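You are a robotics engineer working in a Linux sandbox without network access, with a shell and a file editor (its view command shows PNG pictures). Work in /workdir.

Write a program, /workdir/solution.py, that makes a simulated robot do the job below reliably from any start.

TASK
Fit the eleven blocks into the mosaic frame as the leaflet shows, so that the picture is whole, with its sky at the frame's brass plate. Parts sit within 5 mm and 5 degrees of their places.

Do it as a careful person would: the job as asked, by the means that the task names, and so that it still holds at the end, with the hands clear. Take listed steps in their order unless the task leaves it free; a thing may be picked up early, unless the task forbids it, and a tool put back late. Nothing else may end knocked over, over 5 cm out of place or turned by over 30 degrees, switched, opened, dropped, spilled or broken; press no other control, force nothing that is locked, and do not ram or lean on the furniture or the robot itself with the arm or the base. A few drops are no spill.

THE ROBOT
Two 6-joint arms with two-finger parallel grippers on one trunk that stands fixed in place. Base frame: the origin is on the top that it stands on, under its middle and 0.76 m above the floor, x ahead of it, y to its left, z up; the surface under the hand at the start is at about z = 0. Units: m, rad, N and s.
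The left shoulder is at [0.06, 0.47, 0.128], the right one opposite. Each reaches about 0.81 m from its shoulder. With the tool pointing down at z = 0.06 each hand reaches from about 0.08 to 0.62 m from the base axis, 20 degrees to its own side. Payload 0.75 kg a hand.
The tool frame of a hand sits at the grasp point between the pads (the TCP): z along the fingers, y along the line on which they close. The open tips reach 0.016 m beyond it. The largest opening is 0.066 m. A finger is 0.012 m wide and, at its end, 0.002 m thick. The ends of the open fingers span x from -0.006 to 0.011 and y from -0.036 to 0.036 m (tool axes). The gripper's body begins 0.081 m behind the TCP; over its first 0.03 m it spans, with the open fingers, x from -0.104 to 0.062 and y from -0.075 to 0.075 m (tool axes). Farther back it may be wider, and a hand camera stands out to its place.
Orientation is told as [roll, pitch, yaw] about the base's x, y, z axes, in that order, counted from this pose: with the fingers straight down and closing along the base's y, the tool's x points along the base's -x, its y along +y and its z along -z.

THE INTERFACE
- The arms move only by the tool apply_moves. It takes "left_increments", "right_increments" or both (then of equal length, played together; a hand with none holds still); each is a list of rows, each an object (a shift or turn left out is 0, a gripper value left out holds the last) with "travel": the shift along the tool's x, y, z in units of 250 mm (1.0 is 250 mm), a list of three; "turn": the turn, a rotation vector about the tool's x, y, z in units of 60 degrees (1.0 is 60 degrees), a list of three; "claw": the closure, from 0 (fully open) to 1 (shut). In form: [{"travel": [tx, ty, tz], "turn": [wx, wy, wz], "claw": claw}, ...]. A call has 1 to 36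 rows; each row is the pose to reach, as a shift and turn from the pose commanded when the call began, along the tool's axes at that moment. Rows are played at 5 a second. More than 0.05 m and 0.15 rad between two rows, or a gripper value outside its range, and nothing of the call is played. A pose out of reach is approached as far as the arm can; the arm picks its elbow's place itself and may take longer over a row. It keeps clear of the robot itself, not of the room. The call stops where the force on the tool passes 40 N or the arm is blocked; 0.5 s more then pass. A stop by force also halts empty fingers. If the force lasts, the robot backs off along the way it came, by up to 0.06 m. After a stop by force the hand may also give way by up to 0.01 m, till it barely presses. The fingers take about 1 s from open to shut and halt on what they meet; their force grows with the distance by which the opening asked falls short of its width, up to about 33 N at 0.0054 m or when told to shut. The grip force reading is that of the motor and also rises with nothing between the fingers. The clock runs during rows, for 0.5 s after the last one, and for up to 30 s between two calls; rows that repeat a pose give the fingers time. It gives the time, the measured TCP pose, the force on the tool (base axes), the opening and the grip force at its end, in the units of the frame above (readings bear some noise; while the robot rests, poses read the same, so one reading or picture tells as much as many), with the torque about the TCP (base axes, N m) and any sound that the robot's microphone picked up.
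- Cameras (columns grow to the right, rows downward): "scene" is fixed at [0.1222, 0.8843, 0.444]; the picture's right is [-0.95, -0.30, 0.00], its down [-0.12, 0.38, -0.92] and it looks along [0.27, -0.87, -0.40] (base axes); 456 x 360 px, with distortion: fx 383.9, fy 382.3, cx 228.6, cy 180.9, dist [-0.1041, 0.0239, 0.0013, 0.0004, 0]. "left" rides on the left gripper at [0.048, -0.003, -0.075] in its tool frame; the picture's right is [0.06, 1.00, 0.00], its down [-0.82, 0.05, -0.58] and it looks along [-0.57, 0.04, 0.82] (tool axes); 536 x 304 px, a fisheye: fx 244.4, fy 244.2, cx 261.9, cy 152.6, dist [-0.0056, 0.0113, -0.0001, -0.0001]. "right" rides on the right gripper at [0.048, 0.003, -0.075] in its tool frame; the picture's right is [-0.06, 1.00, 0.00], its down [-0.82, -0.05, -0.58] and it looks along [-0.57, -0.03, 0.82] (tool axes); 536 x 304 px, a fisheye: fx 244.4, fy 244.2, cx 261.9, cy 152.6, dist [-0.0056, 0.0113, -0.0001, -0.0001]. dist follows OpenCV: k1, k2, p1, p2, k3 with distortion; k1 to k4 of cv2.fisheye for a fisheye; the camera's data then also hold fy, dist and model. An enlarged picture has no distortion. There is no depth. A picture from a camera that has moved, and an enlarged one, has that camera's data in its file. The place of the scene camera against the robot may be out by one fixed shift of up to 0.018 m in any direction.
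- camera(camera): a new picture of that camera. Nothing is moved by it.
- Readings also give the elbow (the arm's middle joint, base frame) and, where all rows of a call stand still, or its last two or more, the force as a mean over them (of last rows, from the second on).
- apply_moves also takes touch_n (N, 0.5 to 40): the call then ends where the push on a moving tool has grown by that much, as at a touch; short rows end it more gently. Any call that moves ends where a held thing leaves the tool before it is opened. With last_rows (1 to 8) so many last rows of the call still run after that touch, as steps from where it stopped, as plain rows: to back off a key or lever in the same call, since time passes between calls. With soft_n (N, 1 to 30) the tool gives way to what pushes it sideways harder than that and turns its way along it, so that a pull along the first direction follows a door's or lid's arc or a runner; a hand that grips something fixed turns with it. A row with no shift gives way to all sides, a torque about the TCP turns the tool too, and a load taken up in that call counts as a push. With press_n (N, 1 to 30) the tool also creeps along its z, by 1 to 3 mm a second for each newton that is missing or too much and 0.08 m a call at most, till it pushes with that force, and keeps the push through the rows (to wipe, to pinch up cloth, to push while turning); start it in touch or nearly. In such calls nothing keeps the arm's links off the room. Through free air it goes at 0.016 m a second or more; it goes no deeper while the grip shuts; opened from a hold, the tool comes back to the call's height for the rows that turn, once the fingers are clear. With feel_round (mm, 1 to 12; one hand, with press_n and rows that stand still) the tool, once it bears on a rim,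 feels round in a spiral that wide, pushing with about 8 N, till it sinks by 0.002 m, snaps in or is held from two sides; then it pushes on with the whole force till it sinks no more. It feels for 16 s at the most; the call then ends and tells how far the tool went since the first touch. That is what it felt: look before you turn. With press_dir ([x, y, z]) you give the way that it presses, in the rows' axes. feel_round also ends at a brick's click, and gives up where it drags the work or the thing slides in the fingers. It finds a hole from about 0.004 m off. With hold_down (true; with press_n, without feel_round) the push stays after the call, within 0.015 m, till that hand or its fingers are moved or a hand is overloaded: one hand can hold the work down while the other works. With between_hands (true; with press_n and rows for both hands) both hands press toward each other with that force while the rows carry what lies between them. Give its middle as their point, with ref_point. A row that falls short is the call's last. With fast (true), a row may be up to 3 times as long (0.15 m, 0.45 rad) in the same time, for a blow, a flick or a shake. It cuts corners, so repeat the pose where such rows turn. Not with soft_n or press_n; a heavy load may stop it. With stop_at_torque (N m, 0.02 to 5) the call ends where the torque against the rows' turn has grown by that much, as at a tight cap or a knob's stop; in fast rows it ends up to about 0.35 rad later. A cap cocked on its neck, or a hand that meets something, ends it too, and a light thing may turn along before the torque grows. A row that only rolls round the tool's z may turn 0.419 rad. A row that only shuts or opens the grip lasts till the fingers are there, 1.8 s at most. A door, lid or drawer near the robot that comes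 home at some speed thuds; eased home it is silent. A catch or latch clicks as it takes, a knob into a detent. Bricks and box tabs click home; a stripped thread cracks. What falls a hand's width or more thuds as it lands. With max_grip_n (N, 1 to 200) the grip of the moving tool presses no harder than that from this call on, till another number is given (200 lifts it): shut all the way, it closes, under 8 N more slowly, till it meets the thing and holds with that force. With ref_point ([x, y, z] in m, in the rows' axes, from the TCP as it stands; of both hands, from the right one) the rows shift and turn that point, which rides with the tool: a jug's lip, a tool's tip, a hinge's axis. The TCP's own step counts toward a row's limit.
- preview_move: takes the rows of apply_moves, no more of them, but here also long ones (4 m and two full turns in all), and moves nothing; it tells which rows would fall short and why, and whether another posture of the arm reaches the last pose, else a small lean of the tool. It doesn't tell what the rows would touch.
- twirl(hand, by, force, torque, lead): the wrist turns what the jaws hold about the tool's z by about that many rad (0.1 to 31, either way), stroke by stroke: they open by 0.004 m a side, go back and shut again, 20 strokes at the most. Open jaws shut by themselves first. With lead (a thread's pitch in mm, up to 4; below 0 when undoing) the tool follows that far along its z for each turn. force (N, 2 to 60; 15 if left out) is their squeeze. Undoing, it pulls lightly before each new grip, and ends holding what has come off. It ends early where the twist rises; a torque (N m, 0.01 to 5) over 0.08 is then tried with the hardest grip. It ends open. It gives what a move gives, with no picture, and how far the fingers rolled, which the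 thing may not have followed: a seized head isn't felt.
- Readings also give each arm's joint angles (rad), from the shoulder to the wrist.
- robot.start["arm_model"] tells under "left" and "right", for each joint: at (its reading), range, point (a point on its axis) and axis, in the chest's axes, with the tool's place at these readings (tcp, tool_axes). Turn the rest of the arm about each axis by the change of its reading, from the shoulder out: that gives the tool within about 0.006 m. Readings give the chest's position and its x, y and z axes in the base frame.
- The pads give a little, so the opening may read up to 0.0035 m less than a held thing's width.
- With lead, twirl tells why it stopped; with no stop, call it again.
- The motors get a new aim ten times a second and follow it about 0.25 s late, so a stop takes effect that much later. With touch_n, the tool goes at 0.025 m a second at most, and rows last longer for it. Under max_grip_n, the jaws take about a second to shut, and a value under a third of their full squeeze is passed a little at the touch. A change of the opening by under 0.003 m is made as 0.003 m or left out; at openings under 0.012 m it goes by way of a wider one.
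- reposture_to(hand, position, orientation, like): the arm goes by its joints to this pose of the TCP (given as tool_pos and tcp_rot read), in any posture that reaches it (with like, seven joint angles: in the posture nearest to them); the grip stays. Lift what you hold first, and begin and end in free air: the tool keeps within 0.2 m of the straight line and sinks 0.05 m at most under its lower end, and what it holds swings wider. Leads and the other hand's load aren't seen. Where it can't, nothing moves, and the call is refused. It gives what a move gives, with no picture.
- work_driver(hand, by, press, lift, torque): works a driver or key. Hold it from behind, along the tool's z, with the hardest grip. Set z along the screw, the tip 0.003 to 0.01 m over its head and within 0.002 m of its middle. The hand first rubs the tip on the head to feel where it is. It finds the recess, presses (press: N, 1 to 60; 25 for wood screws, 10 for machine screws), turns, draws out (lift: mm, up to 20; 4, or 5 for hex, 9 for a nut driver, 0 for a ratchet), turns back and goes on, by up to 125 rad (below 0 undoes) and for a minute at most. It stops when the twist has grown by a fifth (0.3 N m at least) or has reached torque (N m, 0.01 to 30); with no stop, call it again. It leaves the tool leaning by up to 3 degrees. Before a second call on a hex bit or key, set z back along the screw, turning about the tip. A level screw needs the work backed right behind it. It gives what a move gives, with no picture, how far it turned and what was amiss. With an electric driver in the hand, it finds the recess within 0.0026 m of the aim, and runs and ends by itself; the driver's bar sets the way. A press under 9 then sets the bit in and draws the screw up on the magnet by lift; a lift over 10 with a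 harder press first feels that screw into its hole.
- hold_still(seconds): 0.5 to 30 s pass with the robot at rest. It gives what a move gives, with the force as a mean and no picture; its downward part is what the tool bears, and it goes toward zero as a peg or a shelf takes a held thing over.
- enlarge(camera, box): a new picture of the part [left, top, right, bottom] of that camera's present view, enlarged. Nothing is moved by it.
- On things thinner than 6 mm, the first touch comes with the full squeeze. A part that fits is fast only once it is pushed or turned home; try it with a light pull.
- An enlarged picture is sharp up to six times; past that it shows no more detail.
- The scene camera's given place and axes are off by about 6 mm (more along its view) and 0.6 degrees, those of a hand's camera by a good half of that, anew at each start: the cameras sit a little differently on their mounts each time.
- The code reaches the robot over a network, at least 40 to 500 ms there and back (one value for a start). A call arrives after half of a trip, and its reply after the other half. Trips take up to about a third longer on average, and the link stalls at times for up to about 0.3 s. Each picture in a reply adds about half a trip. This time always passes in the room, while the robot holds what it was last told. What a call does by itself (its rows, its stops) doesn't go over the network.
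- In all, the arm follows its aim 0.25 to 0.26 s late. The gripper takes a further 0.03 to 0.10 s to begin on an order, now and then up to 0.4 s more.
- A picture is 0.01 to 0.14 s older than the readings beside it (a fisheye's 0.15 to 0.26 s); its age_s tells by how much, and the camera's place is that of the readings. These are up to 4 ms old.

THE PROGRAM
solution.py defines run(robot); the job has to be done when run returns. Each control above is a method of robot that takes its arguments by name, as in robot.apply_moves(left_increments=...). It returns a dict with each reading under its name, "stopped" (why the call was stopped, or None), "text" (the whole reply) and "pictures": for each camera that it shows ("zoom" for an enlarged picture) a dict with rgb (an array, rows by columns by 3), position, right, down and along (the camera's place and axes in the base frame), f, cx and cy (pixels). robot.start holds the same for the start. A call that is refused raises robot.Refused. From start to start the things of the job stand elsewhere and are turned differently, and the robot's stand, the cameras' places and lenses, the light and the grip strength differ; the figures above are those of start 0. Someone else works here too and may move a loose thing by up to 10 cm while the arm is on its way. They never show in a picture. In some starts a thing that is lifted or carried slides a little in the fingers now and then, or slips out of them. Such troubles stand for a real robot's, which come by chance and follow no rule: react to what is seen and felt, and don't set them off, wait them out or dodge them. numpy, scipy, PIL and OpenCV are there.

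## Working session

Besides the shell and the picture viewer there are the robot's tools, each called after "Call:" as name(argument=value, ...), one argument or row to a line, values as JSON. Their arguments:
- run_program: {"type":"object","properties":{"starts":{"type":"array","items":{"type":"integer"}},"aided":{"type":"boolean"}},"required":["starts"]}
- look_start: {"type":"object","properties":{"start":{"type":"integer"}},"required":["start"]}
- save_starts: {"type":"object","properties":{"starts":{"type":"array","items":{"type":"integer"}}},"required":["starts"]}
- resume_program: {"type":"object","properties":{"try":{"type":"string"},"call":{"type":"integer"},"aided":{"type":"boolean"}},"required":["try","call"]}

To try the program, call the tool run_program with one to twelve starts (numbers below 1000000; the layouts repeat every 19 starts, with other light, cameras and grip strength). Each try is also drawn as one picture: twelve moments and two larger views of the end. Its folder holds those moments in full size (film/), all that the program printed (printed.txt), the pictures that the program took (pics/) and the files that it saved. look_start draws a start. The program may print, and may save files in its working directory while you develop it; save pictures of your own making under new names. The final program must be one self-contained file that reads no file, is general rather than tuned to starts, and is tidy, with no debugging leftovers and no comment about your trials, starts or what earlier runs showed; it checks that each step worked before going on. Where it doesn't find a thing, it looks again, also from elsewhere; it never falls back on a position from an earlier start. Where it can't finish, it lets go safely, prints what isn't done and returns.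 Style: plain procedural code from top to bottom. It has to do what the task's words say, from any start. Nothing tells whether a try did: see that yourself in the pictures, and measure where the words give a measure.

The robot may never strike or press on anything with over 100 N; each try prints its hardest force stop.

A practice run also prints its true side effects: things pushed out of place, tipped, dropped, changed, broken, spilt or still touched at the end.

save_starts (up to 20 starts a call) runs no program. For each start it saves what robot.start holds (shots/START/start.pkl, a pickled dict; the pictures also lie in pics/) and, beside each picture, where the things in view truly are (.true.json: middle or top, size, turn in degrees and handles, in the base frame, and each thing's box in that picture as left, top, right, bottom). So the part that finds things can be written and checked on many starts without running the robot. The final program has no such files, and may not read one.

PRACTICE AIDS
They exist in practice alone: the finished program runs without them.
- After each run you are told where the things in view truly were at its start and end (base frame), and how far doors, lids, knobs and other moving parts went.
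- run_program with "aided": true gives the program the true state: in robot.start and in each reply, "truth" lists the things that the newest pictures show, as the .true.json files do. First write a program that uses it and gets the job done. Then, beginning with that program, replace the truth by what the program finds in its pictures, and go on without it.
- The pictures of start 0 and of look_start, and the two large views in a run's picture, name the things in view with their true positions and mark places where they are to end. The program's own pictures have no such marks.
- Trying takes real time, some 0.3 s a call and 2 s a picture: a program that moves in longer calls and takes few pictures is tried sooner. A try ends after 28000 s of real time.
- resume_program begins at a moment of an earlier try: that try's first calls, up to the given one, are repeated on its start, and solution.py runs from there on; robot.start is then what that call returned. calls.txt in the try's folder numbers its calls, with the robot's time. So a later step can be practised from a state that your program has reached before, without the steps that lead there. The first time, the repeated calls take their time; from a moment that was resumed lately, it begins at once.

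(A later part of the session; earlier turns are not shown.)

```bash
cd /workdir; wc -l src/*; cat src/d_arm.py
```

```text
    25 src/0_debug.py
   162 src/a_geometry.py
   196 src/b_models.py
   365 src/c_vision.py
   403 src/d_arm.py
   306 src/e_look.py
   313 src/f_plan.py
   414 src/g_task.py
  2184 total
# ---------------------------------------------------------------- the arms

DOWN = np.diag([-1.0, 1.0, -1.0])
TIP = np.array([3.7, 0, 16.4]) * MM
WIDEST = 0.066
EMPTY = 0.012  # fingers that are closer than this hold no block
# The joints are waist, shoulder, elbow, forearm, wrist and roll; all at 0, the arm points straight up.
AXES = (2, 1, 1, 2, 1, 2)
LOWEST = np.array([-1.31, -1.0, 0.42, -1.9, 0.3, -2.99])
HIGHEST = np.array([1.31, 1.35, 2.7, 1.9, 2.15, 2.99])
SCATTER = np.array([0.0015, 0.0025, 0.005, 0.0015, 0.0022, 0.0015])  # of a joint's small steps
JOINT_SETS = np.array(list(np.ndindex(2, 2, 2, 2, 2, 2)))


class Setback(Exception):
    """A step did not work out."""


def read_tool(reply, name):
    return pose(reply[name + "_tool_pos"], Rotation.from_euler("xyz", reply[name + "_tcp_rot"]).as_matrix() @ DOWN)


def read_camera(picture):
    axes = np.array([picture["right"], picture["down"], picture["along"]]).T
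    return pose(picture["position"], Rotation.from_matrix(axes).as_matrix())


def new_arm(start, name, side):
    model, tool = start["arm_model"][name], read_tool(start, name)
    shoulder, elbow, wrist = np.array(model["point"])[[1, 3, 5]]
    upper, fore, hand = np.linalg.norm([elbow - shoulder, wrist - elbow, model["tcp"] - wrist], axis=1)
    mount = inv(tool) @ read_camera(start["pictures"][name])
    arm = SimpleNamespace(name=name, side=side, shoulder=shoulder + start["chest position"], upper=upper, fore=fore,
                          hand=hand, told_mount=mount, mount=mount, offsets=np.zeros(6), fix=np.zeros(6),
                          width=start[name + "_width"], way=np.zeros(6), stuck=np.zeros(6), held=None, hold=None,
                          astray=False)
    arm.joints = arm.command = inverse(arm, tool)
    return arm


def links(arm, joints):
    """The frames of the six joints and of the tool in the base's axes."""
    frames, frame = [], pose(arm.shoulder)
    for angle, axis, length in zip(joints, AXES, (0, arm.upper, 0, arm.fore, 0, arm.hand)):
        frames.append(frame @ pose(turn=angle * np.eye(3)[axis]))
        frame = frames[-1] @ pose([0, 0, length])
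    return frames + [frame]


def jacobian_of(arm, joints):
    *frames, tool = links(arm, joints)
    axes = np.array([frame[:3, axis] for frame, axis in zip(frames, AXES)])
    return np.c_[np.cross(axes, [tool[:3, 3] - frame[:3, 3] for frame in frames]), axes].T


def inverse(arm, tool):
    """The joint angles for a tool pose in the base's axes; out of reach, the elbow is straight."""
    x, y, z = tool[:3, 3] - arm.hand * tool[:3, 2] - arm.shoulder
    bend = (x * x + y * y + z * z - arm.upper ** 2 - arm.fore ** 2) / (2 * arm.upper * arm.fore)
    waist, elbow = np.arctan2(y, x), np.arccos(np.clip(bend, -1, 1))
    shoulder = np.arctan2(np.hypot(x, y), z) - np.arctan2(arm.fore * np.sin(elbow), arm.upper + arm.fore * np.cos(elbow))
    rest = rot([0, -shoulder - elbow, 0]) @ rot([0, 0, -waist]) @ tool[:3, :3]
    return np.array([waist, shoulder, elbow, np.arctan2(rest[1, 2], rest[0, 2]),
                     np.arccos(np.clip(rest[2, 2], -1, 1)), np.arctan2(rest[2, 1], -rest[2, 0])])


def wrapped(angle):
    return (angle + np.pi) % (2 * np.pi) - np.pi


def tool_of(job, arm, joints=None):
    """Where the tool truly is in the room at these joint readings, or now."""
    joints = arm.joints if joints is None else joints
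    return nudged(inv(job.room) @ links(arm, joints + arm.offsets)[-1], arm.fix)


def posture(job, arm, tool):
    """The joint readings at which the tool truly has this pose in the room, or None if they are out of bounds."""
    joints = wrapped(inverse(arm, job.room @ nudged(tool, -arm.fix)) - arm.offsets)
    within = (joints > np.minimum(LOWEST, arm.joints - 0.015)) & (joints < np.maximum(HIGHEST, arm.joints + 0.015))
    return joints if within.all() else None


def margins(joints):
    return np.minimum(joints - LOWEST, HIGHEST - joints)


def parked(arm):
    """The posture in which the hand waits, high up on its own side."""
    return inverse(arm, pose([0.29, 0.39 * arm.side, 0.22], DOWN))


def learn(job, arm, tool, doubt=np.zeros((6, 6))):
    """Take a tool pose that was seen in the room into the Kalman filter of the room's place and the joints' offsets."""
    seen, joints = job.room @ tool, arm.joints + arm.offsets
    slope = np.zeros((6, 18))
    slope[:, :6] = -np.eye(6)
    slope[:3, 3:6] = -np.cross(np.eye(3), seen[:3, 3] - job.room[:3, 3]).T
    first = 6 + 6 * job.arms.index(arm)
    slope[:, first:first + 6] = jacobian_of(arm, joints)
    job.doubt[:6, :6] += np.diag([0.0001, 0.0001, 0, 0, 0, 0.0003]) ** 2  # the board may slide
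    noise = doubt + np.diag([0.0012] * 3 + [0.006] * 3) ** 2
    gain = job.doubt @ slope.T @ np.linalg.inv(slope @ job.doubt @ slope.T + noise)
    steps = (gain @ gap(links(arm, joints)[-1], seen)).reshape(3, 6)
    job.doubt = job.doubt - gain @ slope @ job.doubt
    job.room = nudged(job.room, steps[0])
    for each, step in zip(job.arms, steps[1:]):
        each.offsets, each.fix = each.offsets + step, np.zeros(6)
    arm.fix = gap(tool_of(job, arm), tool)


def lag(arm, joints, way):
    """How far weight and friction leave each joint from its command when it last turned the given way."""
    radius = arm.upper * np.sin(joints[1]) + arm.fore * np.sin(joints[1] + joints[2])
    return (np.array([0, 0.037 * radius, 0.008, 0, 0, 0])
            - way * np.array([0.0027, 0.028 * radius, 0.007, 0.0027, 0.003, 0.0025]))


def note(job, reply):
    for arm in job.arms:
        arm.joints, arm.width = inverse(arm, read_tool(reply, arm.name)), reply[arm.name + "_width"]
    job.reply = reply  #D


def play(job, arm, commands, opening=None, **limits):
    """Send joint commands as rows, adding rows where they lie too far apart."""
    dense = [arm.command]
    for command in commands:
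        step = np.abs(gap(links(arm, dense[-1])[-1], links(arm, command)[-1]))
        count = int(max(np.linalg.norm(step[:3]) / 0.047, np.linalg.norm(step[3:]) / 0.143)) + 1
        dense += list(np.linspace(dense[-1], command, count + 1)[1:])
    claw = {} if opening is None else {"claw": float(np.clip(1 - opening / WIDEST, 0, 1))}
    for first in range(1, len(dense), 20):
        back = inv(links(arm, arm.command)[-1])
        rows = [back @ links(arm, command)[-1] for command in dense[first:first + 20]]
        rows = [dict(claw, travel=(row[:3, 3] / 0.25).tolist(), turn=(rotvec(row) * 3 / np.pi).tolist()) for row in rows]
        reply = job.robot.apply_moves(**{arm.name + "_increments": rows}, **limits)
        note(job, reply)
        arm.command = dense[first:first + 20][-1]
        job.log.append(dict(tag="move", t=reply["t"], hand=arm.name, command=arm.command, joints=arm.joints, way=arm.way, tool=tool_of(job, arm), force=reply[arm.name + "_wrist_force"], width=arm.width, stopped=reply["stopped"], text=reply["text"] if reply["stopped"] or "sound" in reply["text"] or "hear" in reply["text"] else "")); job.calls += 1  #D
        if reply["stopped"] or "out of reach" in reply["text"]:
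            arm.way, arm.astray = np.zeros(6), True
            arm.command = arm.joints - (0 if reply["stopped"] else lag(arm, arm.joints, arm.way))
            raise Setback("the %s arm was stopped: %s" % (arm.name, reply["stopped"] or "out of reach"))


def follow(job, arm, postures, opening=None, rest=2):
    """Go through joint readings, commanding each beyond the joints' friction."""
    commands, last, arm.stuck = [], arm.joints, np.zeros(6)
    for joints in postures:
        arm.way = np.where(np.abs(joints - last) > 0.0005, np.sign(joints - last), arm.way)
        commands.append(joints - lag(arm, joints, arm.way))
        last = joints
    play(job, arm, commands + commands[-1:] * rest, opening)


def inch(job, arm, tool, point, leeway):
    """One small step toward a pose, exact to about leeway for a point on the tool; tells whether one was of use.

    Every joint that turns adds its scatter, so only those turn that do more good
    than that. The others are commanded to the middle of their friction, where they stick.
    """
    leeway = np.array([leeway, leeway, 0.0013, 0.018, 0.018, leeway / 0.05])
    before, now = arm.joints, job.room @ tool_of(job, arm)
    error = gap(now @ pose(point), job.room @ tool @ pose(point)) / leeway
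    slope = jacobian_of(arm, before + arm.offsets)
    slope[:3] += np.cross(slope[3:].T, now[:3, :3] @ point).T
    slopes = slope / leeway[:, None] * JOINT_SETS[:, None]
    steps = np.linalg.pinv(slopes) @ error * JOINT_SETS
    left = ((error - (slopes @ steps[..., None])[..., 0]) ** 2).sum(1)
    step = steps[np.argmin(left + ((slopes ** 2).sum(1) * (SCATTER ** 2 / 2 + (0.06 * steps) ** 2)).sum(1))]
    say(job, "      inch", mm(error * leeway), "step", mm(step), mm(arm.stuck * (arm.stuck * step > 0)))  #D
    if step.any():
        arm.way = np.where(step, np.sign(step), np.sign(arm.way) * [0, 0.5, 0, 0, 0, 0])
        more = arm.stuck * (arm.stuck * step > 0)
        play(job, arm, [before + step + more - lag(arm, before, arm.way)] * 2)
        arm.stuck = np.clip(more + 0.002 * np.sign(step), -0.005, 0.005) * (step * (arm.joints - before) < step ** 2 / 4)
    return step.any()


def raised(arm, tool, height):
    """The pose from which the shoulder alone lowers the tool by this height onto the given one."""
    step = jacobian_of(arm, arm.joints)[:, 1]
    return nudged(tool, step * height / step[2])


def miss(job, arm, tool, point):
    """How far a point on the tool is from its place at this pose: sideways, counting yaw too, and upward."""
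    height = carry(tool_of(job, arm), point)[2] - carry(tool, point)[2]
    off = gap(raised(arm, tool, height) @ pose(point), tool_of(job, arm) @ pose(point))
    return np.linalg.norm(off[[0, 1, 5]] * [1, 1, 0.04]), height


def settle(job, arm, tool, point, leeway, steps=4):
    for _ in range(steps):
        sideways, height = miss(job, arm, tool, point)
        if (sideways < leeway and abs(height) < 0.0015) or not inch(job, arm, tool, point, leeway / 1.4):
            break


def sink(job, arm, tool, point, leeway, depth):
    """Go down through a pose to this depth below it in gentle steps, lining up first; tells whether it got there."""
    stalls = 0
    for _ in range(12):
        height = miss(job, arm, tool, point)[1]
        if height < 0.0012 - depth or stalls == 2:
            break
        if height > -0.0015 and not stalls:
            settle(job, arm, raised(arm, tool, height), point, leeway, 3)
            height = miss(job, arm, tool, point)[1]
        inch(job, arm, raised(arm, tool, min(max(height - 0.0045, -depth), height - 0.003)), point, 0.0008)
        stalls = stalls + 1 if miss(job, arm, tool, point)[1] > height - 0.0012 else 0
    return miss(job, arm, tool, point)[1] < 0.002 - depth


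def set_fingers(job, arm, opening, force=200):
    play(job, arm, [arm.command] * 2, opening, max_grip_n=force)


def reposture(job, arm, joints):
    """Go to a posture by the robot's own way, which also sets the command exactly."""
    tool = links(arm, joints)[-1]
    angles = Rotation.from_matrix(tool[:3, :3] @ DOWN).as_euler("xyz")
    note(job, job.robot.reposture_to(hand=arm.name, position=tool[:3, 3].tolist(), orientation=angles.tolist()))
    arm.command, arm.astray = joints, False
    job.calls += 1  #D


# ---------------------------------------------------------------- keeping clear

# Boxes as x, y and z ranges in millimetres: the workplace in the room's axes, the robot in the base's.
FURNITURE = ((146, 450, -450, -70, 0, 260),  # drying box
             (102, 150, -345, -327, 65, 190),  # its handle
             (125, 150, -425, -385, 60, 100),  # its knob
             (90, 250, -612, -450, 0, 60),  # its cord
             (40, 250, -612, -565, 0, 200),  # its plug
             (-900, 900, -900, -612, 0, 900),  # wall
             (132, 300, -30, 390, 0, 50), (150, 300, -30, 390, 0, 130), (179, 300, -30, 390, 0, 290),  # leaflet
             (38, 102, 418, 482, 0, 60),  # cup
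             (25, 260, 482, 620, 0, 60))  # bowl
GROUND = ((-900, 900, -900, 900, -100, 0), (-120, 120, -400, 400, -100, 9))
ROBOT = ((-100, 60, -60, 60, 0, 800), (-40, 145, 385, 555, 0, 30), (-40, 145, -555, -385, 0, 30),
         (-10, 125, 405, 535, 0, 160), (-10, 125, -535, -405, 0, 160))
# In the mosaic's axes: floor, rims and the plate's knob.
FRAME = ((-125, 125, -111, 111, 0, 21), (-112.5, -98.5, -98.5, 98.5, 0, 31), (98.5, 112.5, -98.5, 98.5, 0, 31),
         (-112.5, 112.5, -98.5, -84.5, 0, 31), (-112.5, 112.5, 84.5, 98.5, 0, 31), (-5, 5, 87, 97, 0, 36))
# In the tool's axes: rail, bracket, camera and motor.
BODY = ((-26, 26, -76, 76, -105, -79), (-113, -25, -23, 23, -145, -100), (26, 63, -13, 13, -95, -65),
        (-35, 40, -42, 42, -215, -105))


def boxes(ranges, frame=np.eye(4)):
    """Solids, one to a row: the pose that leads into the box's own axes, and its half sizes."""
    ranges = np.reshape(ranges, (-1, 3, 2)) * MM
    return np.array([np.r_[inv(frame @ pose(r.mean(1)))[:3].ravel(), (r[:, 1] - r[:, 0]) / 2] for r in ranges])


def block_boxes(key, place):
    half = (CELL / 2 - INSET) / MM
    return boxes([(x - half, x + half, y - half, y + half, -THICK / MM, 0) for x, y in CELLS[key] / MM], place)


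def shell(ranges, step):
    """Points on a box's surface."""
    ranges = np.reshape(ranges, (3, 2))
    axes = [np.linspace(low, high, int((high - low) / step) + 2) for low, high in ranges]
    points = np.stack(np.meshgrid(*axes), -1).reshape(-1, 3)
    return points[(points[..., None] == ranges).any((1, 2))] * MM


def finger_points(opening):
    depths = (-70, -50, -30, -15, -4, 3, 8, 12, 16.4)
    profile = [np.interp(depths, (-50, -30, 16.4), sizes) for sizes in
               ((-24, -18, -1.3), (27, 19, 8.7), (4, 3, 0), (28, 22, 2))]
    points = np.array([(x, y, z) for z, x0, x1, y0, y1 in zip(depths, *profile)
                       for x in (x0, (x0 + x1) / 2, x1) for y in (y0, y1)]) * MM + [0, opening / 2, 0]
    return np.vstack([points, points * [1, -1, 1]])


def block_points(key):
    points = np.vstack([outline(key), walk(outline(key), 0.009)[0], CELLS[key]])
    return np.vstack([at_height(points, 0), at_height(points, -THICK)])


BODY_POINTS = np.vstack([shell(ranges, 18) for ranges in BODY])


def distances(points, solids):
    """Each point's distance from the nearest solid; below 0 inside it."""
    frames = solids[:, :12].reshape(-1, 3, 4)
    beyond = np.abs(frames[:, :, :3] @ points.T + frames[:, :, 3:]) - solids[:, 12:, None]
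    return (np.linalg.norm(np.maximum(beyond, 0), axis=1) + np.minimum(beyond.max(1), 0)).min(0)


def distance(points, solids):
    return distances(points, solids).min(initial=1)


def scenery(job, blocks):
    """The solids to keep well away from, and the low ones that the fingers work among."""
    return SimpleNamespace(
        tall=np.vstack([boxes(FURNITURE), boxes(ROBOT, inv(job.room))]),
        low=np.vstack([boxes(GROUND), boxes(FRAME, job.mosaic)] + [block_boxes(*item) for item in blocks.items()]))


def room_for(job, arm, scene, joints, extra):
    """How much room is to spare at a posture: for the arm and hand, and for the extra points on the tool."""
    frames = [inv(job.room) @ frame for frame in links(arm, joints + arm.offsets)]
    limbs = np.vstack([carry(frames[1], [[-0.05, 0, 0.22], [-0.06, 0, 0.29]]),
                       carry(frames[2], at_height(np.zeros((7, 2)), np.linspace(0, arm.fore, 7)))])
    tool = tool_of(job, arm, joints)
    body, extra = carry(tool, BODY_POINTS), carry(tool, extra)
    return (min(distance(limbs, scene.tall) - 0.05, distance(body, scene.tall) - 0.008,
                distance(body[body[:, 2] < 0.1], scene.low) - 0.008),
            min(distance(extra, scene.tall) - 0.002, distance(extra[extra[:, 2] < 0.1], scene.low)))


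def line(job, arm, tools, step=0.035):
    """Postures along straight lines through tool poses, swinging about the vertical the way the roll joint can."""
    ends = [posture(job, arm, tool) for tool in tools]
    if any(end is None for end in ends):
        return None
    postures = ends[:1]
    for start, end, change in zip(tools, tools[1:], np.diff(ends, axis=0)):
        swing = change[0] - change[5] + wrapped(yaw_of(end @ inv(start)) - change[0] + change[5])
        rest = gap(nudged(start, np.array([0, 0, 0, 0, 0, swing])), end)
        count = int(max(np.linalg.norm(rest[:3]) / step, (abs(swing) + np.linalg.norm(rest[3:])) / 0.125)) + 1
        for part in np.arange(1, count + 1) / count:
            turn = rot([0, 0, (part - 1) * swing]) @ rot(part * rest[3:]) @ rot([0, 0, swing]) @ start[:3, :3]
            postures.append(posture(job, arm, pose(start[:3, 3] + part * rest[:3], turn)))
            if postures[-1] is None or np.abs(postures[-1] - postures[-2]).max() > 0.5:
                return None
    return postures[1:]


def route(job, arm, scene, start, goal, extra):
    """Postures along the shortest of some simple ways that is clear, or None."""
    def via(tool, height, drawn_in, upright):
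        x, y, z = carry(tool, [0, 0, -max(height - tool[2, 3], 0) / max(-tool[2, 2], 0.5)])
        turn = rot([0, 0, yaw_of(tool @ pose(turn=DOWN))]) @ DOWN if upright else tool[:3, :3]
        return pose([-0.06, np.clip(y, -0.27, 0.3), z] if drawn_in else [x, y, z], turn)

    def rooms(joints):
        return *room_for(job, arm, scene, joints, extra), distance(carry(tool_of(job, arm, joints), extra), scene.low)

    def clear(postures):
        return postures and all((rooms(joints) >= needed).all() for joints in postures)

    ends = [posture(job, arm, tool) for tool in (start, goal)]
    if ends[0] is None or ends[1] is None:
        return None
    needed = np.minimum(np.minimum(*map(rooms, ends)) - 0.002, 0.012)
    ways = [[start, goal]]
    for out, height in product((start, shifted(start, [-0.04, 0, 0.003])), (0.09, 0.115, 0.16)):
        for first, second, upright in np.ndindex(2, 2, 2):
            leaving = [via(out, height, *how) for how in ((0, 0), (first, 0), (first, upright))]
            arriving = [via(goal, height, *how) for how in ((second, upright), (second, 0), (0, 0))]
            ways.append([start, out, *leaving, *arriving, goal])
    for way in ways:
        way = [way[0]] + [tool for last, tool in zip(way, way[1:]) if np.abs(tool - last).max() > 1e-6]
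        postures = line(job, arm, way if len(way) > 1 else way * 2)
        if clear(postures):
            return postures
    postures = [joints for a, b in ((ends[0], parked(arm)), (parked(arm), ends[1]))
                for joints in np.linspace(a, b, int(np.abs(b - a).max() / 0.06) + 2)[1:]]
    return postures if clear(postures) else None


def load_of(key, hold, opening):
    """Points on the fingers and on the block between them, in the tool's axes."""
    fingers = finger_points(opening)
    return fingers if key is None else np.vstack([fingers, carry(hold, block_points(key))])


def go(job, arm, goal, opening=None):
    """Take the tool to a pose along a clear way."""
    load = load_of(arm.held, arm.hold, max(arm.width, opening or 0))
    postures = route(job, arm, scenery(job, job.blocks), tool_of(job, arm), goal, load)
    if postures is None:
        raise Setback("no clear way for the %s arm" % arm.name)
    follow(job, arm, postures, opening, 3)


def straight(job, arm, goal, step=0.012, opening=None, rest=2):
    postures = line(job, arm, [tool_of(job, arm), goal], step)
    if postures is None:
        raise Setback("out of the %s arm's reach" % arm.name)
    follow(job, arm, postures, opening, rest)


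def back_off(job, arm):
    """Lift the hand clear of what it works among, and put its command right after a stop."""
    tool, scene = tool_of(job, arm), scenery(job, {})
    if tool[2, 3] < 0.08:
        goals = [shifted(tool, shift) for shift in ([0, 0, 0.03], -0.03 * tool[:3, 2], [-0.02, 0, 0.025])]
        postures = [posture(job, arm, goal) for goal in goals]
        rooms = [-1 if joints is None else min(room_for(job, arm, scene, joints, TIP[None])[0], 0) for joints in postures]
        if max(rooms) > -1:
            follow(job, arm, np.linspace(arm.joints, postures[np.argmax(rooms)], 4)[1:])
        else:
            follow(job, arm, [arm.joints - [0, 0.06, 0, 0, 0, 0]])
    if arm.astray:
        reposture(job, arm, arm.command)
```

```bash
cd /workdir; cat src/f_plan.py
```

```text
# ---------------------------------------------------------------- choosing a grip

DEPTH = 8.5 * MM
BITE = 6 * MM  # how far the higher finger of a skew grip reaches down
PLAY = 6 * MM  # how far the fingers open to let go
HOVER = 0.036


def spans(spots, x):
    """The stretches of cells that the line at x crosses, as their middles and lengths."""
    ys = np.sort(spots[np.abs(spots[:, 0] - x) < CELL / 2, 1])
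    runs = np.split(ys, np.nonzero(np.diff(ys) > 1.5 * CELL)[0] + 1)
    return {(round(run.mean(), 5), len(run)) for run in runs if len(run)}


def squared(tool):
    """The tool's pose in the block's axes once the pads have turned the block flat against them."""
    closing = tool[:3, 1]
    normal = np.trunc(closing / np.abs(closing).max())
    turn = np.cross(closing, normal) / np.sinc(np.arccos(min(closing @ normal, 1)) / np.pi)
    return nudged(tool @ pose(TIP), np.r_[0, 0, 0, turn]) @ pose(-TIP)


def new_grip(tip, turn, width, cost, spare=0.015, least=0.0017, aside=0, slack=0):
    """A grip, with the tool's pose in the block's axes before and after the fingers close.

    The open fingers, which may stand aside of the block's middle, need the least room; slack may be lacking at a pinch.
    """
    tool = pose(tip, turn) @ pose(-TIP)
    return SimpleNamespace(tool=tool @ pose([0, aside, 0]), closed=squared(tool), width=width, cost=cost,
                           opening=min(width + spare, WIDEST), least=least, slack=slack, draw=0)


def side_grips(key, pitches=(0, -15, 15, -28, 28, -40, 38)):
    """Ways to hold the block by two opposite sides; at a pitch over 90 degrees the hand comes from its back."""
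    result = []
    for quarter in range(4):
        turn = rot([0, 0, quarter * np.pi / 2])
        spots = CELLS[key] @ turn[:2, :2]
        for x in np.arange(spots[:, 0].min() - 0.007, spots[:, 0].max() + 0.008, 0.007):
            for y, count in sorted(spans(spots, x - 0.006) & spans(spots, x + 0.006)):
                for pitch in np.radians(pitches) if count < 3 else ():
                    slant, depth = np.arcsin(np.sin(pitch)), DEPTH - 0.004 * abs(np.arcsin(np.sin(pitch)))
                    cost = [20, 8] @ np.abs([x, y] - spots.mean(0)) + (3.5 if slant < 0 else 2.5) * slant ** 2
                    result.append(new_grip(turn @ [x, y, -depth if np.cos(pitch) > 0 else depth - THICK],
                                           turn @ rot([0, pitch, 0]) @ DOWN, count * CELL - 2 * INSET, cost))
    return result


def skews():
    """Attitudes in which the open fingers straddle one cell though turned and rolled off its sides.

    Each comes with the tips' depth and sideways shift, the opening and the two spots that the pads touch first.
    """
    edges = np.array([(side * (0.005 + taper * up), 0, -up) for side, taper in ((-1, 0.36), (1, 0.22))
                      for up in np.arange(0, 0.02, MM)])
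    for angles in np.radians(list(product((0, -12, 12, -20, 20, -28, 28, -36, 36), range(-18, 19, 3), (-45, -40, -25, 25, 34, 41)))):
        turn = Rotation.from_euler("ZXY", angles).as_matrix() @ DOWN
        pad, closing = edges @ turn.T, turn[:, 1]
        bite = pad[pad[:, 2] < pad[:, 2].min() + BITE + MM]
        touches = bite[[bite[:, 1].argmin(), bite[:, 1].argmax()]]
        travels = ((CELL / 2 - INSET) * np.array([1, -1]) - touches[:, 1]) / closing[1]
        opening = np.ptp(travels) + 0.006 / closing[1]
        depth = BITE + pad[:, 2].min() + (travels * closing[2]).max()
        if opening < WIDEST and BITE + opening * abs(closing[2]) < THICK:
            yield (turn, depth, travels.mean(), opening, (touches + travels[:, None] * closing) * [1, 1, 0],
                   angles ** 2 @ [1, 3, 0.5])


def skew_grips(job, key):
    """Ways to take a narrow part of the block in a tight spot, where it has room to swing square with the pads."""
    place, scene, own = job.blocks[key], scenery(job, covers_of(job, key)), block_boxes(key, np.eye(4))
    solids, rim = np.vstack([scene.low, scene.tall]), at_height(walk(outline(key), 0.005)[0], -0.005)
    plains, result = [grip for grip in side_grips(key, [0]) if grip.width < CELL], []
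    for (turn, depth, aside, opening, touches, cost), plain in product(skews(), plains):
        base = plain.tool @ pose(TIP - [0, 0, DEPTH], DOWN)
        grip = new_grip(carry(base, [0, 0, -depth]), base[:3, :3] @ turn, plain.width, plain.cost + cost,
                        opening - plain.width, aside=aside, slack=0.012)
        swung = carry(place @ grip.tool @ inv(grip.closed), rim)
        if distances(carry(base, np.vstack([touches + [x, 0, -MM] for x in (-0.005, 0.005)])), own).max() < MM:
            grip.draw = next((draw for draw in (0.04, 0.025, 0.012, 0) if distance(swung - [draw, 0, 0], solids) > 0.002), None)
            result += [] if grip.draw is None else [grip]
    return result


def face_grips(key, place):
    """Ways to hold a block that leans or stands by its print and its back; in the last, one finger wedges in."""
    result, uphill = [], place[2, :3] * [1, 1, 0] / np.sin(tilt_of(place))
    spots = at_height(SPOTS[key], -THICK / 2)
    for spot in spots[spots @ uphill > (spots @ uphill).max() - 0.02]:
        lever = np.linalg.norm(np.cross(spot - np.r_[CELLS[key].mean(0), -THICK / 2], uphill))
        tip = spot + (CELL / 2 - INSET - DEPTH) * uphill
        for across in (np.eye(3)[2], -np.eye(3)[2]):
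            for pitch in np.radians([0, -15, 15, -28, 28]):
                turn = np.c_[np.cross(uphill, across), across, -uphill] @ rot([0, pitch, 0])
                for roll, spare, least in [(roll, 0.015 + 0.01 * abs(roll), 0.0017) for roll in (0, -0.25, 0.25, -0.5, 0.5)
                                           ] + [(0.25, 0.008, -0.005)]:
                    result.append(new_grip(tip, turn @ rot([roll * across[2], 0, 0]), THICK,
                                           1 + 1000 * lever ** 2 + 3 * pitch ** 2 + 3 * abs(roll) + (least < 0), spare, least))
    return result


def grips(key, place):
    """Ways to hold the block as it lies."""
    tilt = tilt_of(place)
    return ((side_grips(key) if tilt < ASKEW else [])
            + (side_grips(key, (135, 225)) if tilt > np.pi - ASKEW else [])
            + (face_grips(key, place) if TILTED < tilt < np.pi - TILTED else []))


def is_upright(tool):
    """Whether a tool with this pose in the block's axes holds it by its sides, from above its print."""
    return abs(tool[2, 1]) < 0.5 and tool[2, 2] < 0


def release(key, place, tool):
    """Where a tool with this pose in the block's axes lets go of it to leave it at a level place.

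    Held by its faces, the block is stood aslant on an edge, so that it falls on its
    back. Held from its back, it is stood on a side, to be taken by its faces next.
    """
    if is_upright(tool):
        return place @ tool
    way = np.r_[max(standing_sides(key), key=lambda side: side @ tool[:2, 2]), 0]
    edge = max(at_height(outline(key), -THICK), key=lambda corner: corner @ way)
    angle, back = (0.79, 0) if abs(tool[2, 1]) > 0.5 else (np.pi / 2, 0.025)
    return place @ pose(edge - back * way, tipped(way, angle)) @ pose(-edge) @ tool


def strain(job, arm, scene, tools, extra, least, slack=0):
    """A cost for passing through these poses that grows near joint limits and obstacles; infinite if impossible."""
    postures = [posture(job, arm, tool) for tool in tools]
    if any(joints is None for joints in postures) or np.ptp(postures, axis=0).max() > 1:
        return np.inf
    cost = 0
    for joints in postures:
        body, fingers = room_for(job, arm, scene, joints, extra)
        lack, margin = max(-body, 2 * (least - fingers), 0), margins(joints)
        if lack > slack:
            return np.inf
        cost = max(cost, 60 * max(0.012 - body, 0) + 150 * max(3 * least - fingers, 0) + 200 * lack
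                   + 3 * max(0.35 - margin[2], 0) + 8 * max(0.1 - margin.min(), 0))
    return cost


def pick_cost(job, arm, scene, tool, grip, slack=0):
    tools = [tool @ pose([0, 0, -back]) for back in (0, 0.02, 0.05)] + [shifted(tool, [-grip.draw, 0, 0.025])]
    return strain(job, arm, scene, tools, finger_points(grip.opening), grip.least, grip.slack + slack)


def seat_cost(job, arm, scene, key, grip):
    """Fingers that must stop on a neighbour's top and let the block fall the last bit cost extra."""
    tool = job.mosaic @ home(key) @ grip.closed
    for rise in (0, 0.003, DEPTH + 0.003):
        tools = [shifted(tool, [0, 0, z]) for z in (rise, HOVER)]
        cost = strain(job, arm, scene, tools, finger_points(grip.width + PLAY + 0.003), 0.0003)
        if cost < np.inf:
            break
    return cost + 100 * rise


def can_seat(job, arm):
    """Whether the hand can bring its block home as it holds it now."""
    tool = job.mosaic @ home(arm.held) @ inv(arm.hold)
    postures = [posture(job, arm, shifted(tool, [0, 0, z])) for z in (0.005, HOVER)]
    return all(joints is not None and room_for(job, arm, scenery(job, job.blocks), joints, TIP[None])[0] > -0.004
               for joints in postures)


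def stages(job, key, scene, ends):
    """Free, level places on the board and on the table, those nearest to the given ones first."""
    places, corners = [], block_points(key)
    corners = corners[corners[:, 2] == 0]
    for x, y, yaw in np.mgrid[-0.24:0.07:0.03, -0.36:0.37:0.06, 0:6.28:np.pi / 6].reshape(3, -1).T:
        place = pose([x, y, THICK + BOARD_Z * (x > -0.12)], [0, 0, yaw])
        top = carry(place, corners)
        if (x < -0.12 or top[:, 0].min() > -0.12) and distance(top, np.vstack([scene.low, scene.tall])) > 0.0195:
            places.append(place)
    return sorted(places, key=lambda place: sum(np.linalg.norm(gap(end, place) * [1, 1, 1, 0, 0, 0.04]) for end in ends))


def can_carry(job, arm, scene, key, grip, goal):
    """Whether clear ways lead to the block and from there to over the tool's goal."""
    tool = job.blocks[key] @ grip.tool
    return bool(route(job, arm, scenery(job, job.blocks), tool_of(job, arm), tool @ pose([0, 0, -0.05]),
                      finger_points(WIDEST))
                and route(job, arm, scene, shifted(tool, [-grip.draw, 0, 0.025]), shifted(goal, [0, 0, HOVER]),
                          load_of(key, inv(grip.closed), grip.width)))


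def best_of_each_kind(options):
    """Of the possible options, the cheapest for each arm and each attitude of the hand, cheapest first."""
    kinds = {}
    for cost, arm, grip in sorted(options, key=lambda option: option[0]):
        if cost < np.inf:
            kinds.setdefault((arm.name, *grip.tool[:3, :3].round(2).ravel()), (cost, arm, grip))
    return list(kinds.values())


def cheapest(job, scene, key, place, options):
    """The option that costs least when the block is to be let go or gripped at this place as well."""
    best = (np.inf, None, None)
    for cost, arm, grip in options:
        if cost < best[0]:
            cost += pick_cost(job, arm, scene, release(key, place, grip.closed), grip)
            best = min(best, (cost, arm, grip), key=lambda option: option[0])
    return best


def waiting(job):
    return [key for key in NAMES if key not in job.seated]


def plan(job, key, choice):
    """The arm, the grip and, if the block must be put down on its way or is not yet due, the place for that."""
    place, everything, rest = job.blocks[key], scenery(job, job.blocks), scenery(job, covers_of(job, key))
    takes, seats, plans = [], [], []
    for grip in choice:
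        for arm in job.arms:
            failures = sum(other == key and np.abs(tool - grip.tool).max() < 0.1 for other, tool in job.tried)
            taking = grip.cost + pick_cost(job, arm, everything, place @ grip.tool, grip) + 0.6 * failures
            takes.append((taking, arm, grip))
            if taking < np.inf and is_upright(grip.tool) and not grip.slack and key == waiting(job)[0]:
                plans.append((taking + seat_cost(job, arm, rest, key, grip), arm, grip, None))
    seats = [(grip.cost + seat_cost(job, arm, rest, key, grip), arm, grip)
             for grip in side_grips(key) for arm in job.arms]
    takes, seats = best_of_each_kind(takes), best_of_each_kind(seats)
    plans = [option for option in plans if option[0] < np.inf]
    if takes and seats and all(option[0] > takes[0][0] + seats[0][0] + 1.5 for option in plans):
        staged = []
        for stage in stages(job, key, rest, [place, job.mosaic @ home(key)]):
            there = scenery(job, dict(job.blocks, **{key: stage}))
            onward = cheapest(job, there, key, stage, seats)[0]
            cost, arm, grip = cheapest(job, rest, key, stage, takes if onward < np.inf else [])
            staged += [(cost + onward + 1.5, arm, grip, stage)] if arm else []
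            if len(staged) > 30:
                break
        plans += staged
    for cost, arm, grip, stage in sorted(plans, key=lambda option: round(option[0], 1))[:25]:
        goal = release(key, job.mosaic @ home(key) if stage is None else stage, grip.closed)
        if can_carry(job, arm, rest, key, grip, goal):
            say(job, "plan", key, arm.name, "cost", round(cost, 2), "at", mm(carry(grip.tool, TIP)), "width", round(grip.width, 3), "yaw", round(np.degrees(yaw_of(grip.tool @ pose(turn=DOWN)))), "pitch", round(np.degrees(np.arcsin(grip.tool[2, 0]))), "closing", grip.tool[:3, 1].round(2), "open", mm(grip.opening), "draw", grip.draw, "room", mm(room_for(job, arm, everything, posture(job, arm, place @ grip.tool), finger_points(grip.opening))), "stage", None if stage is None else mm(gap(np.eye(4), stage)))  #D
            return arm, grip, stage
    return None


# ---------------------------------------------------------------- choosing a stroke

def trace(job, arm, tool, shift):
    """The postures of a stroke, which presses the harder the farther it has gone, or None."""
    shifts = np.linspace(np.zeros(3), shift, int(np.linalg.norm(shift) / 0.002) + 2)
    postures = [posture(job, arm, shifted(tool, each - [0, 0, min(0.006 + 0.0015 * count, 0.013)]))
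                for count, each in enumerate(shifts)]
    return None if any(joints is None for joints in postures) else postures


def stroke(job, key, spots, shift):
    """How the closed fingertips can lie on one of these spots of the block's top and draw it along, or None.

    Only the pads hold by friction, so the hand leans no more than it must, and only about the line on which they close.
    """
    place, scene, fingers, options = job.blocks[key], scenery(job, covers_of(job, key)), finger_points(0), []
    for lean, toward in product((0, 12, -12, 20, -20, 30, -30, 40, -40), range(0, 360, 10)):
        turn = Rotation.from_euler("yz", [lean, toward], degrees=True).as_matrix() @ DOWN
        contact = TIP - [0.005 * np.sign(np.round(turn[:, 0] @ place[:3, 2], 1)), 0, 0]
        for (rank, spot), arm in product(enumerate(spots), job.arms):
            cost, tool = abs(lean) / 40 + 0.1 * rank, pose(carry(place, [*spot, 0]), turn) @ pose(-contact)
            if turn @ [0.32, 0, -0.95] @ place[:3, 2] > 0.45 and all(cost < option.cost + 0.3 for option in options):
                tools = [tool, tool @ pose([0, 0, -0.05]), shifted(tool, [0, 0, 0.01]), shifted(tool, shift)]
                cost += strain(job, arm, scene, tools, fingers, -0.0012)
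                if cost < np.inf and trace(job, arm, tool, shift):
                    options.append(SimpleNamespace(cost=cost, arm=arm, tool=tool, spot=np.r_[spot, 0], shift=shift))
    for move in sorted(options, key=lambda option: option.cost)[:20]:
        if route(job, move.arm, scenery(job, job.blocks), tool_of(job, move.arm), move.tool @ pose([0, 0, -0.05]),
                 finger_points(WIDEST)):
            say(job, "stroke", key, move.arm.name, "cost", round(move.cost, 2), "spot", mm(move.spot), "shift", mm(shift), "axis", move.tool[:3, 2].round(2), "x", move.tool[:3, 0].round(2))  #D
            return move
    return None


def can_grip(job, key, place, others, most):
    """Whether the block can be gripped by its sides at this place, among these others, at a cost under most."""
    scene = scenery(job, dict(others, **{key: place}))
    return any(pick_cost(job, arm, scene, place @ grip.tool, grip) < most
               for grip in sorted(side_grips(key), key=lambda grip: grip.cost) for arm in job.arms)


def way_out(job, key):
    """A stroke along the shortest free way that takes the block to where it can be gripped, or None."""
    place = job.blocks[key]
    if tilt_of(place) > ASKEW:
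        return None
    rim = carry(levelled(place), at_height(walk(outline(key), 0.005)[0], -0.012))
    angles = np.arctan2(-place[1, 3] / 4, -0.04 - place[0, 3]) + 0.4 * np.array([0, 1, -1, 2, -2, 3, -3, 4, -4, 6, -6, 8])
    for others in (covers_of(job, key), {other: job.blocks[other] for other in job.seated}):
        scene = scenery(job, others)
        solids = np.vstack([scene.low, scene.tall])
        least = min(distance(rim, solids), 0.002) - 0.001
        for length, way in product((0.035, 0.055, 0.08, 0.11), at_height(np.c_[np.cos(angles), np.sin(angles)], 0)):
            if all(distance(rim + part * way, solids) > least for part in np.linspace(0, length, 11)):
                goal = resting(job, key, levelled(shifted(place, length * way), place[2, 3] + 0.006))
                spots = [*SPOTS[key][:5] - 0.004 * way @ place[:3, :2], *SPOTS[key][:5]]
                move = can_grip(job, key, goal, others, 0.6) and stroke(job, key, spots, gap(place, goal)[:3])
                if move:
                    return move
    return None


def resting(job, key, place):
    """The place lowered till the block meets something."""
    points, solids = block_points(key), scenery(job, covers_of(job, key)).low
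    drop = next((z for z in np.arange(0, 0.3, MM) if distance(carry(place, points) - [0, 0, z], solids) < -0.0015), 0)
    return shifted(place, [0, 0, -max(drop - 0.002, 0)])
```

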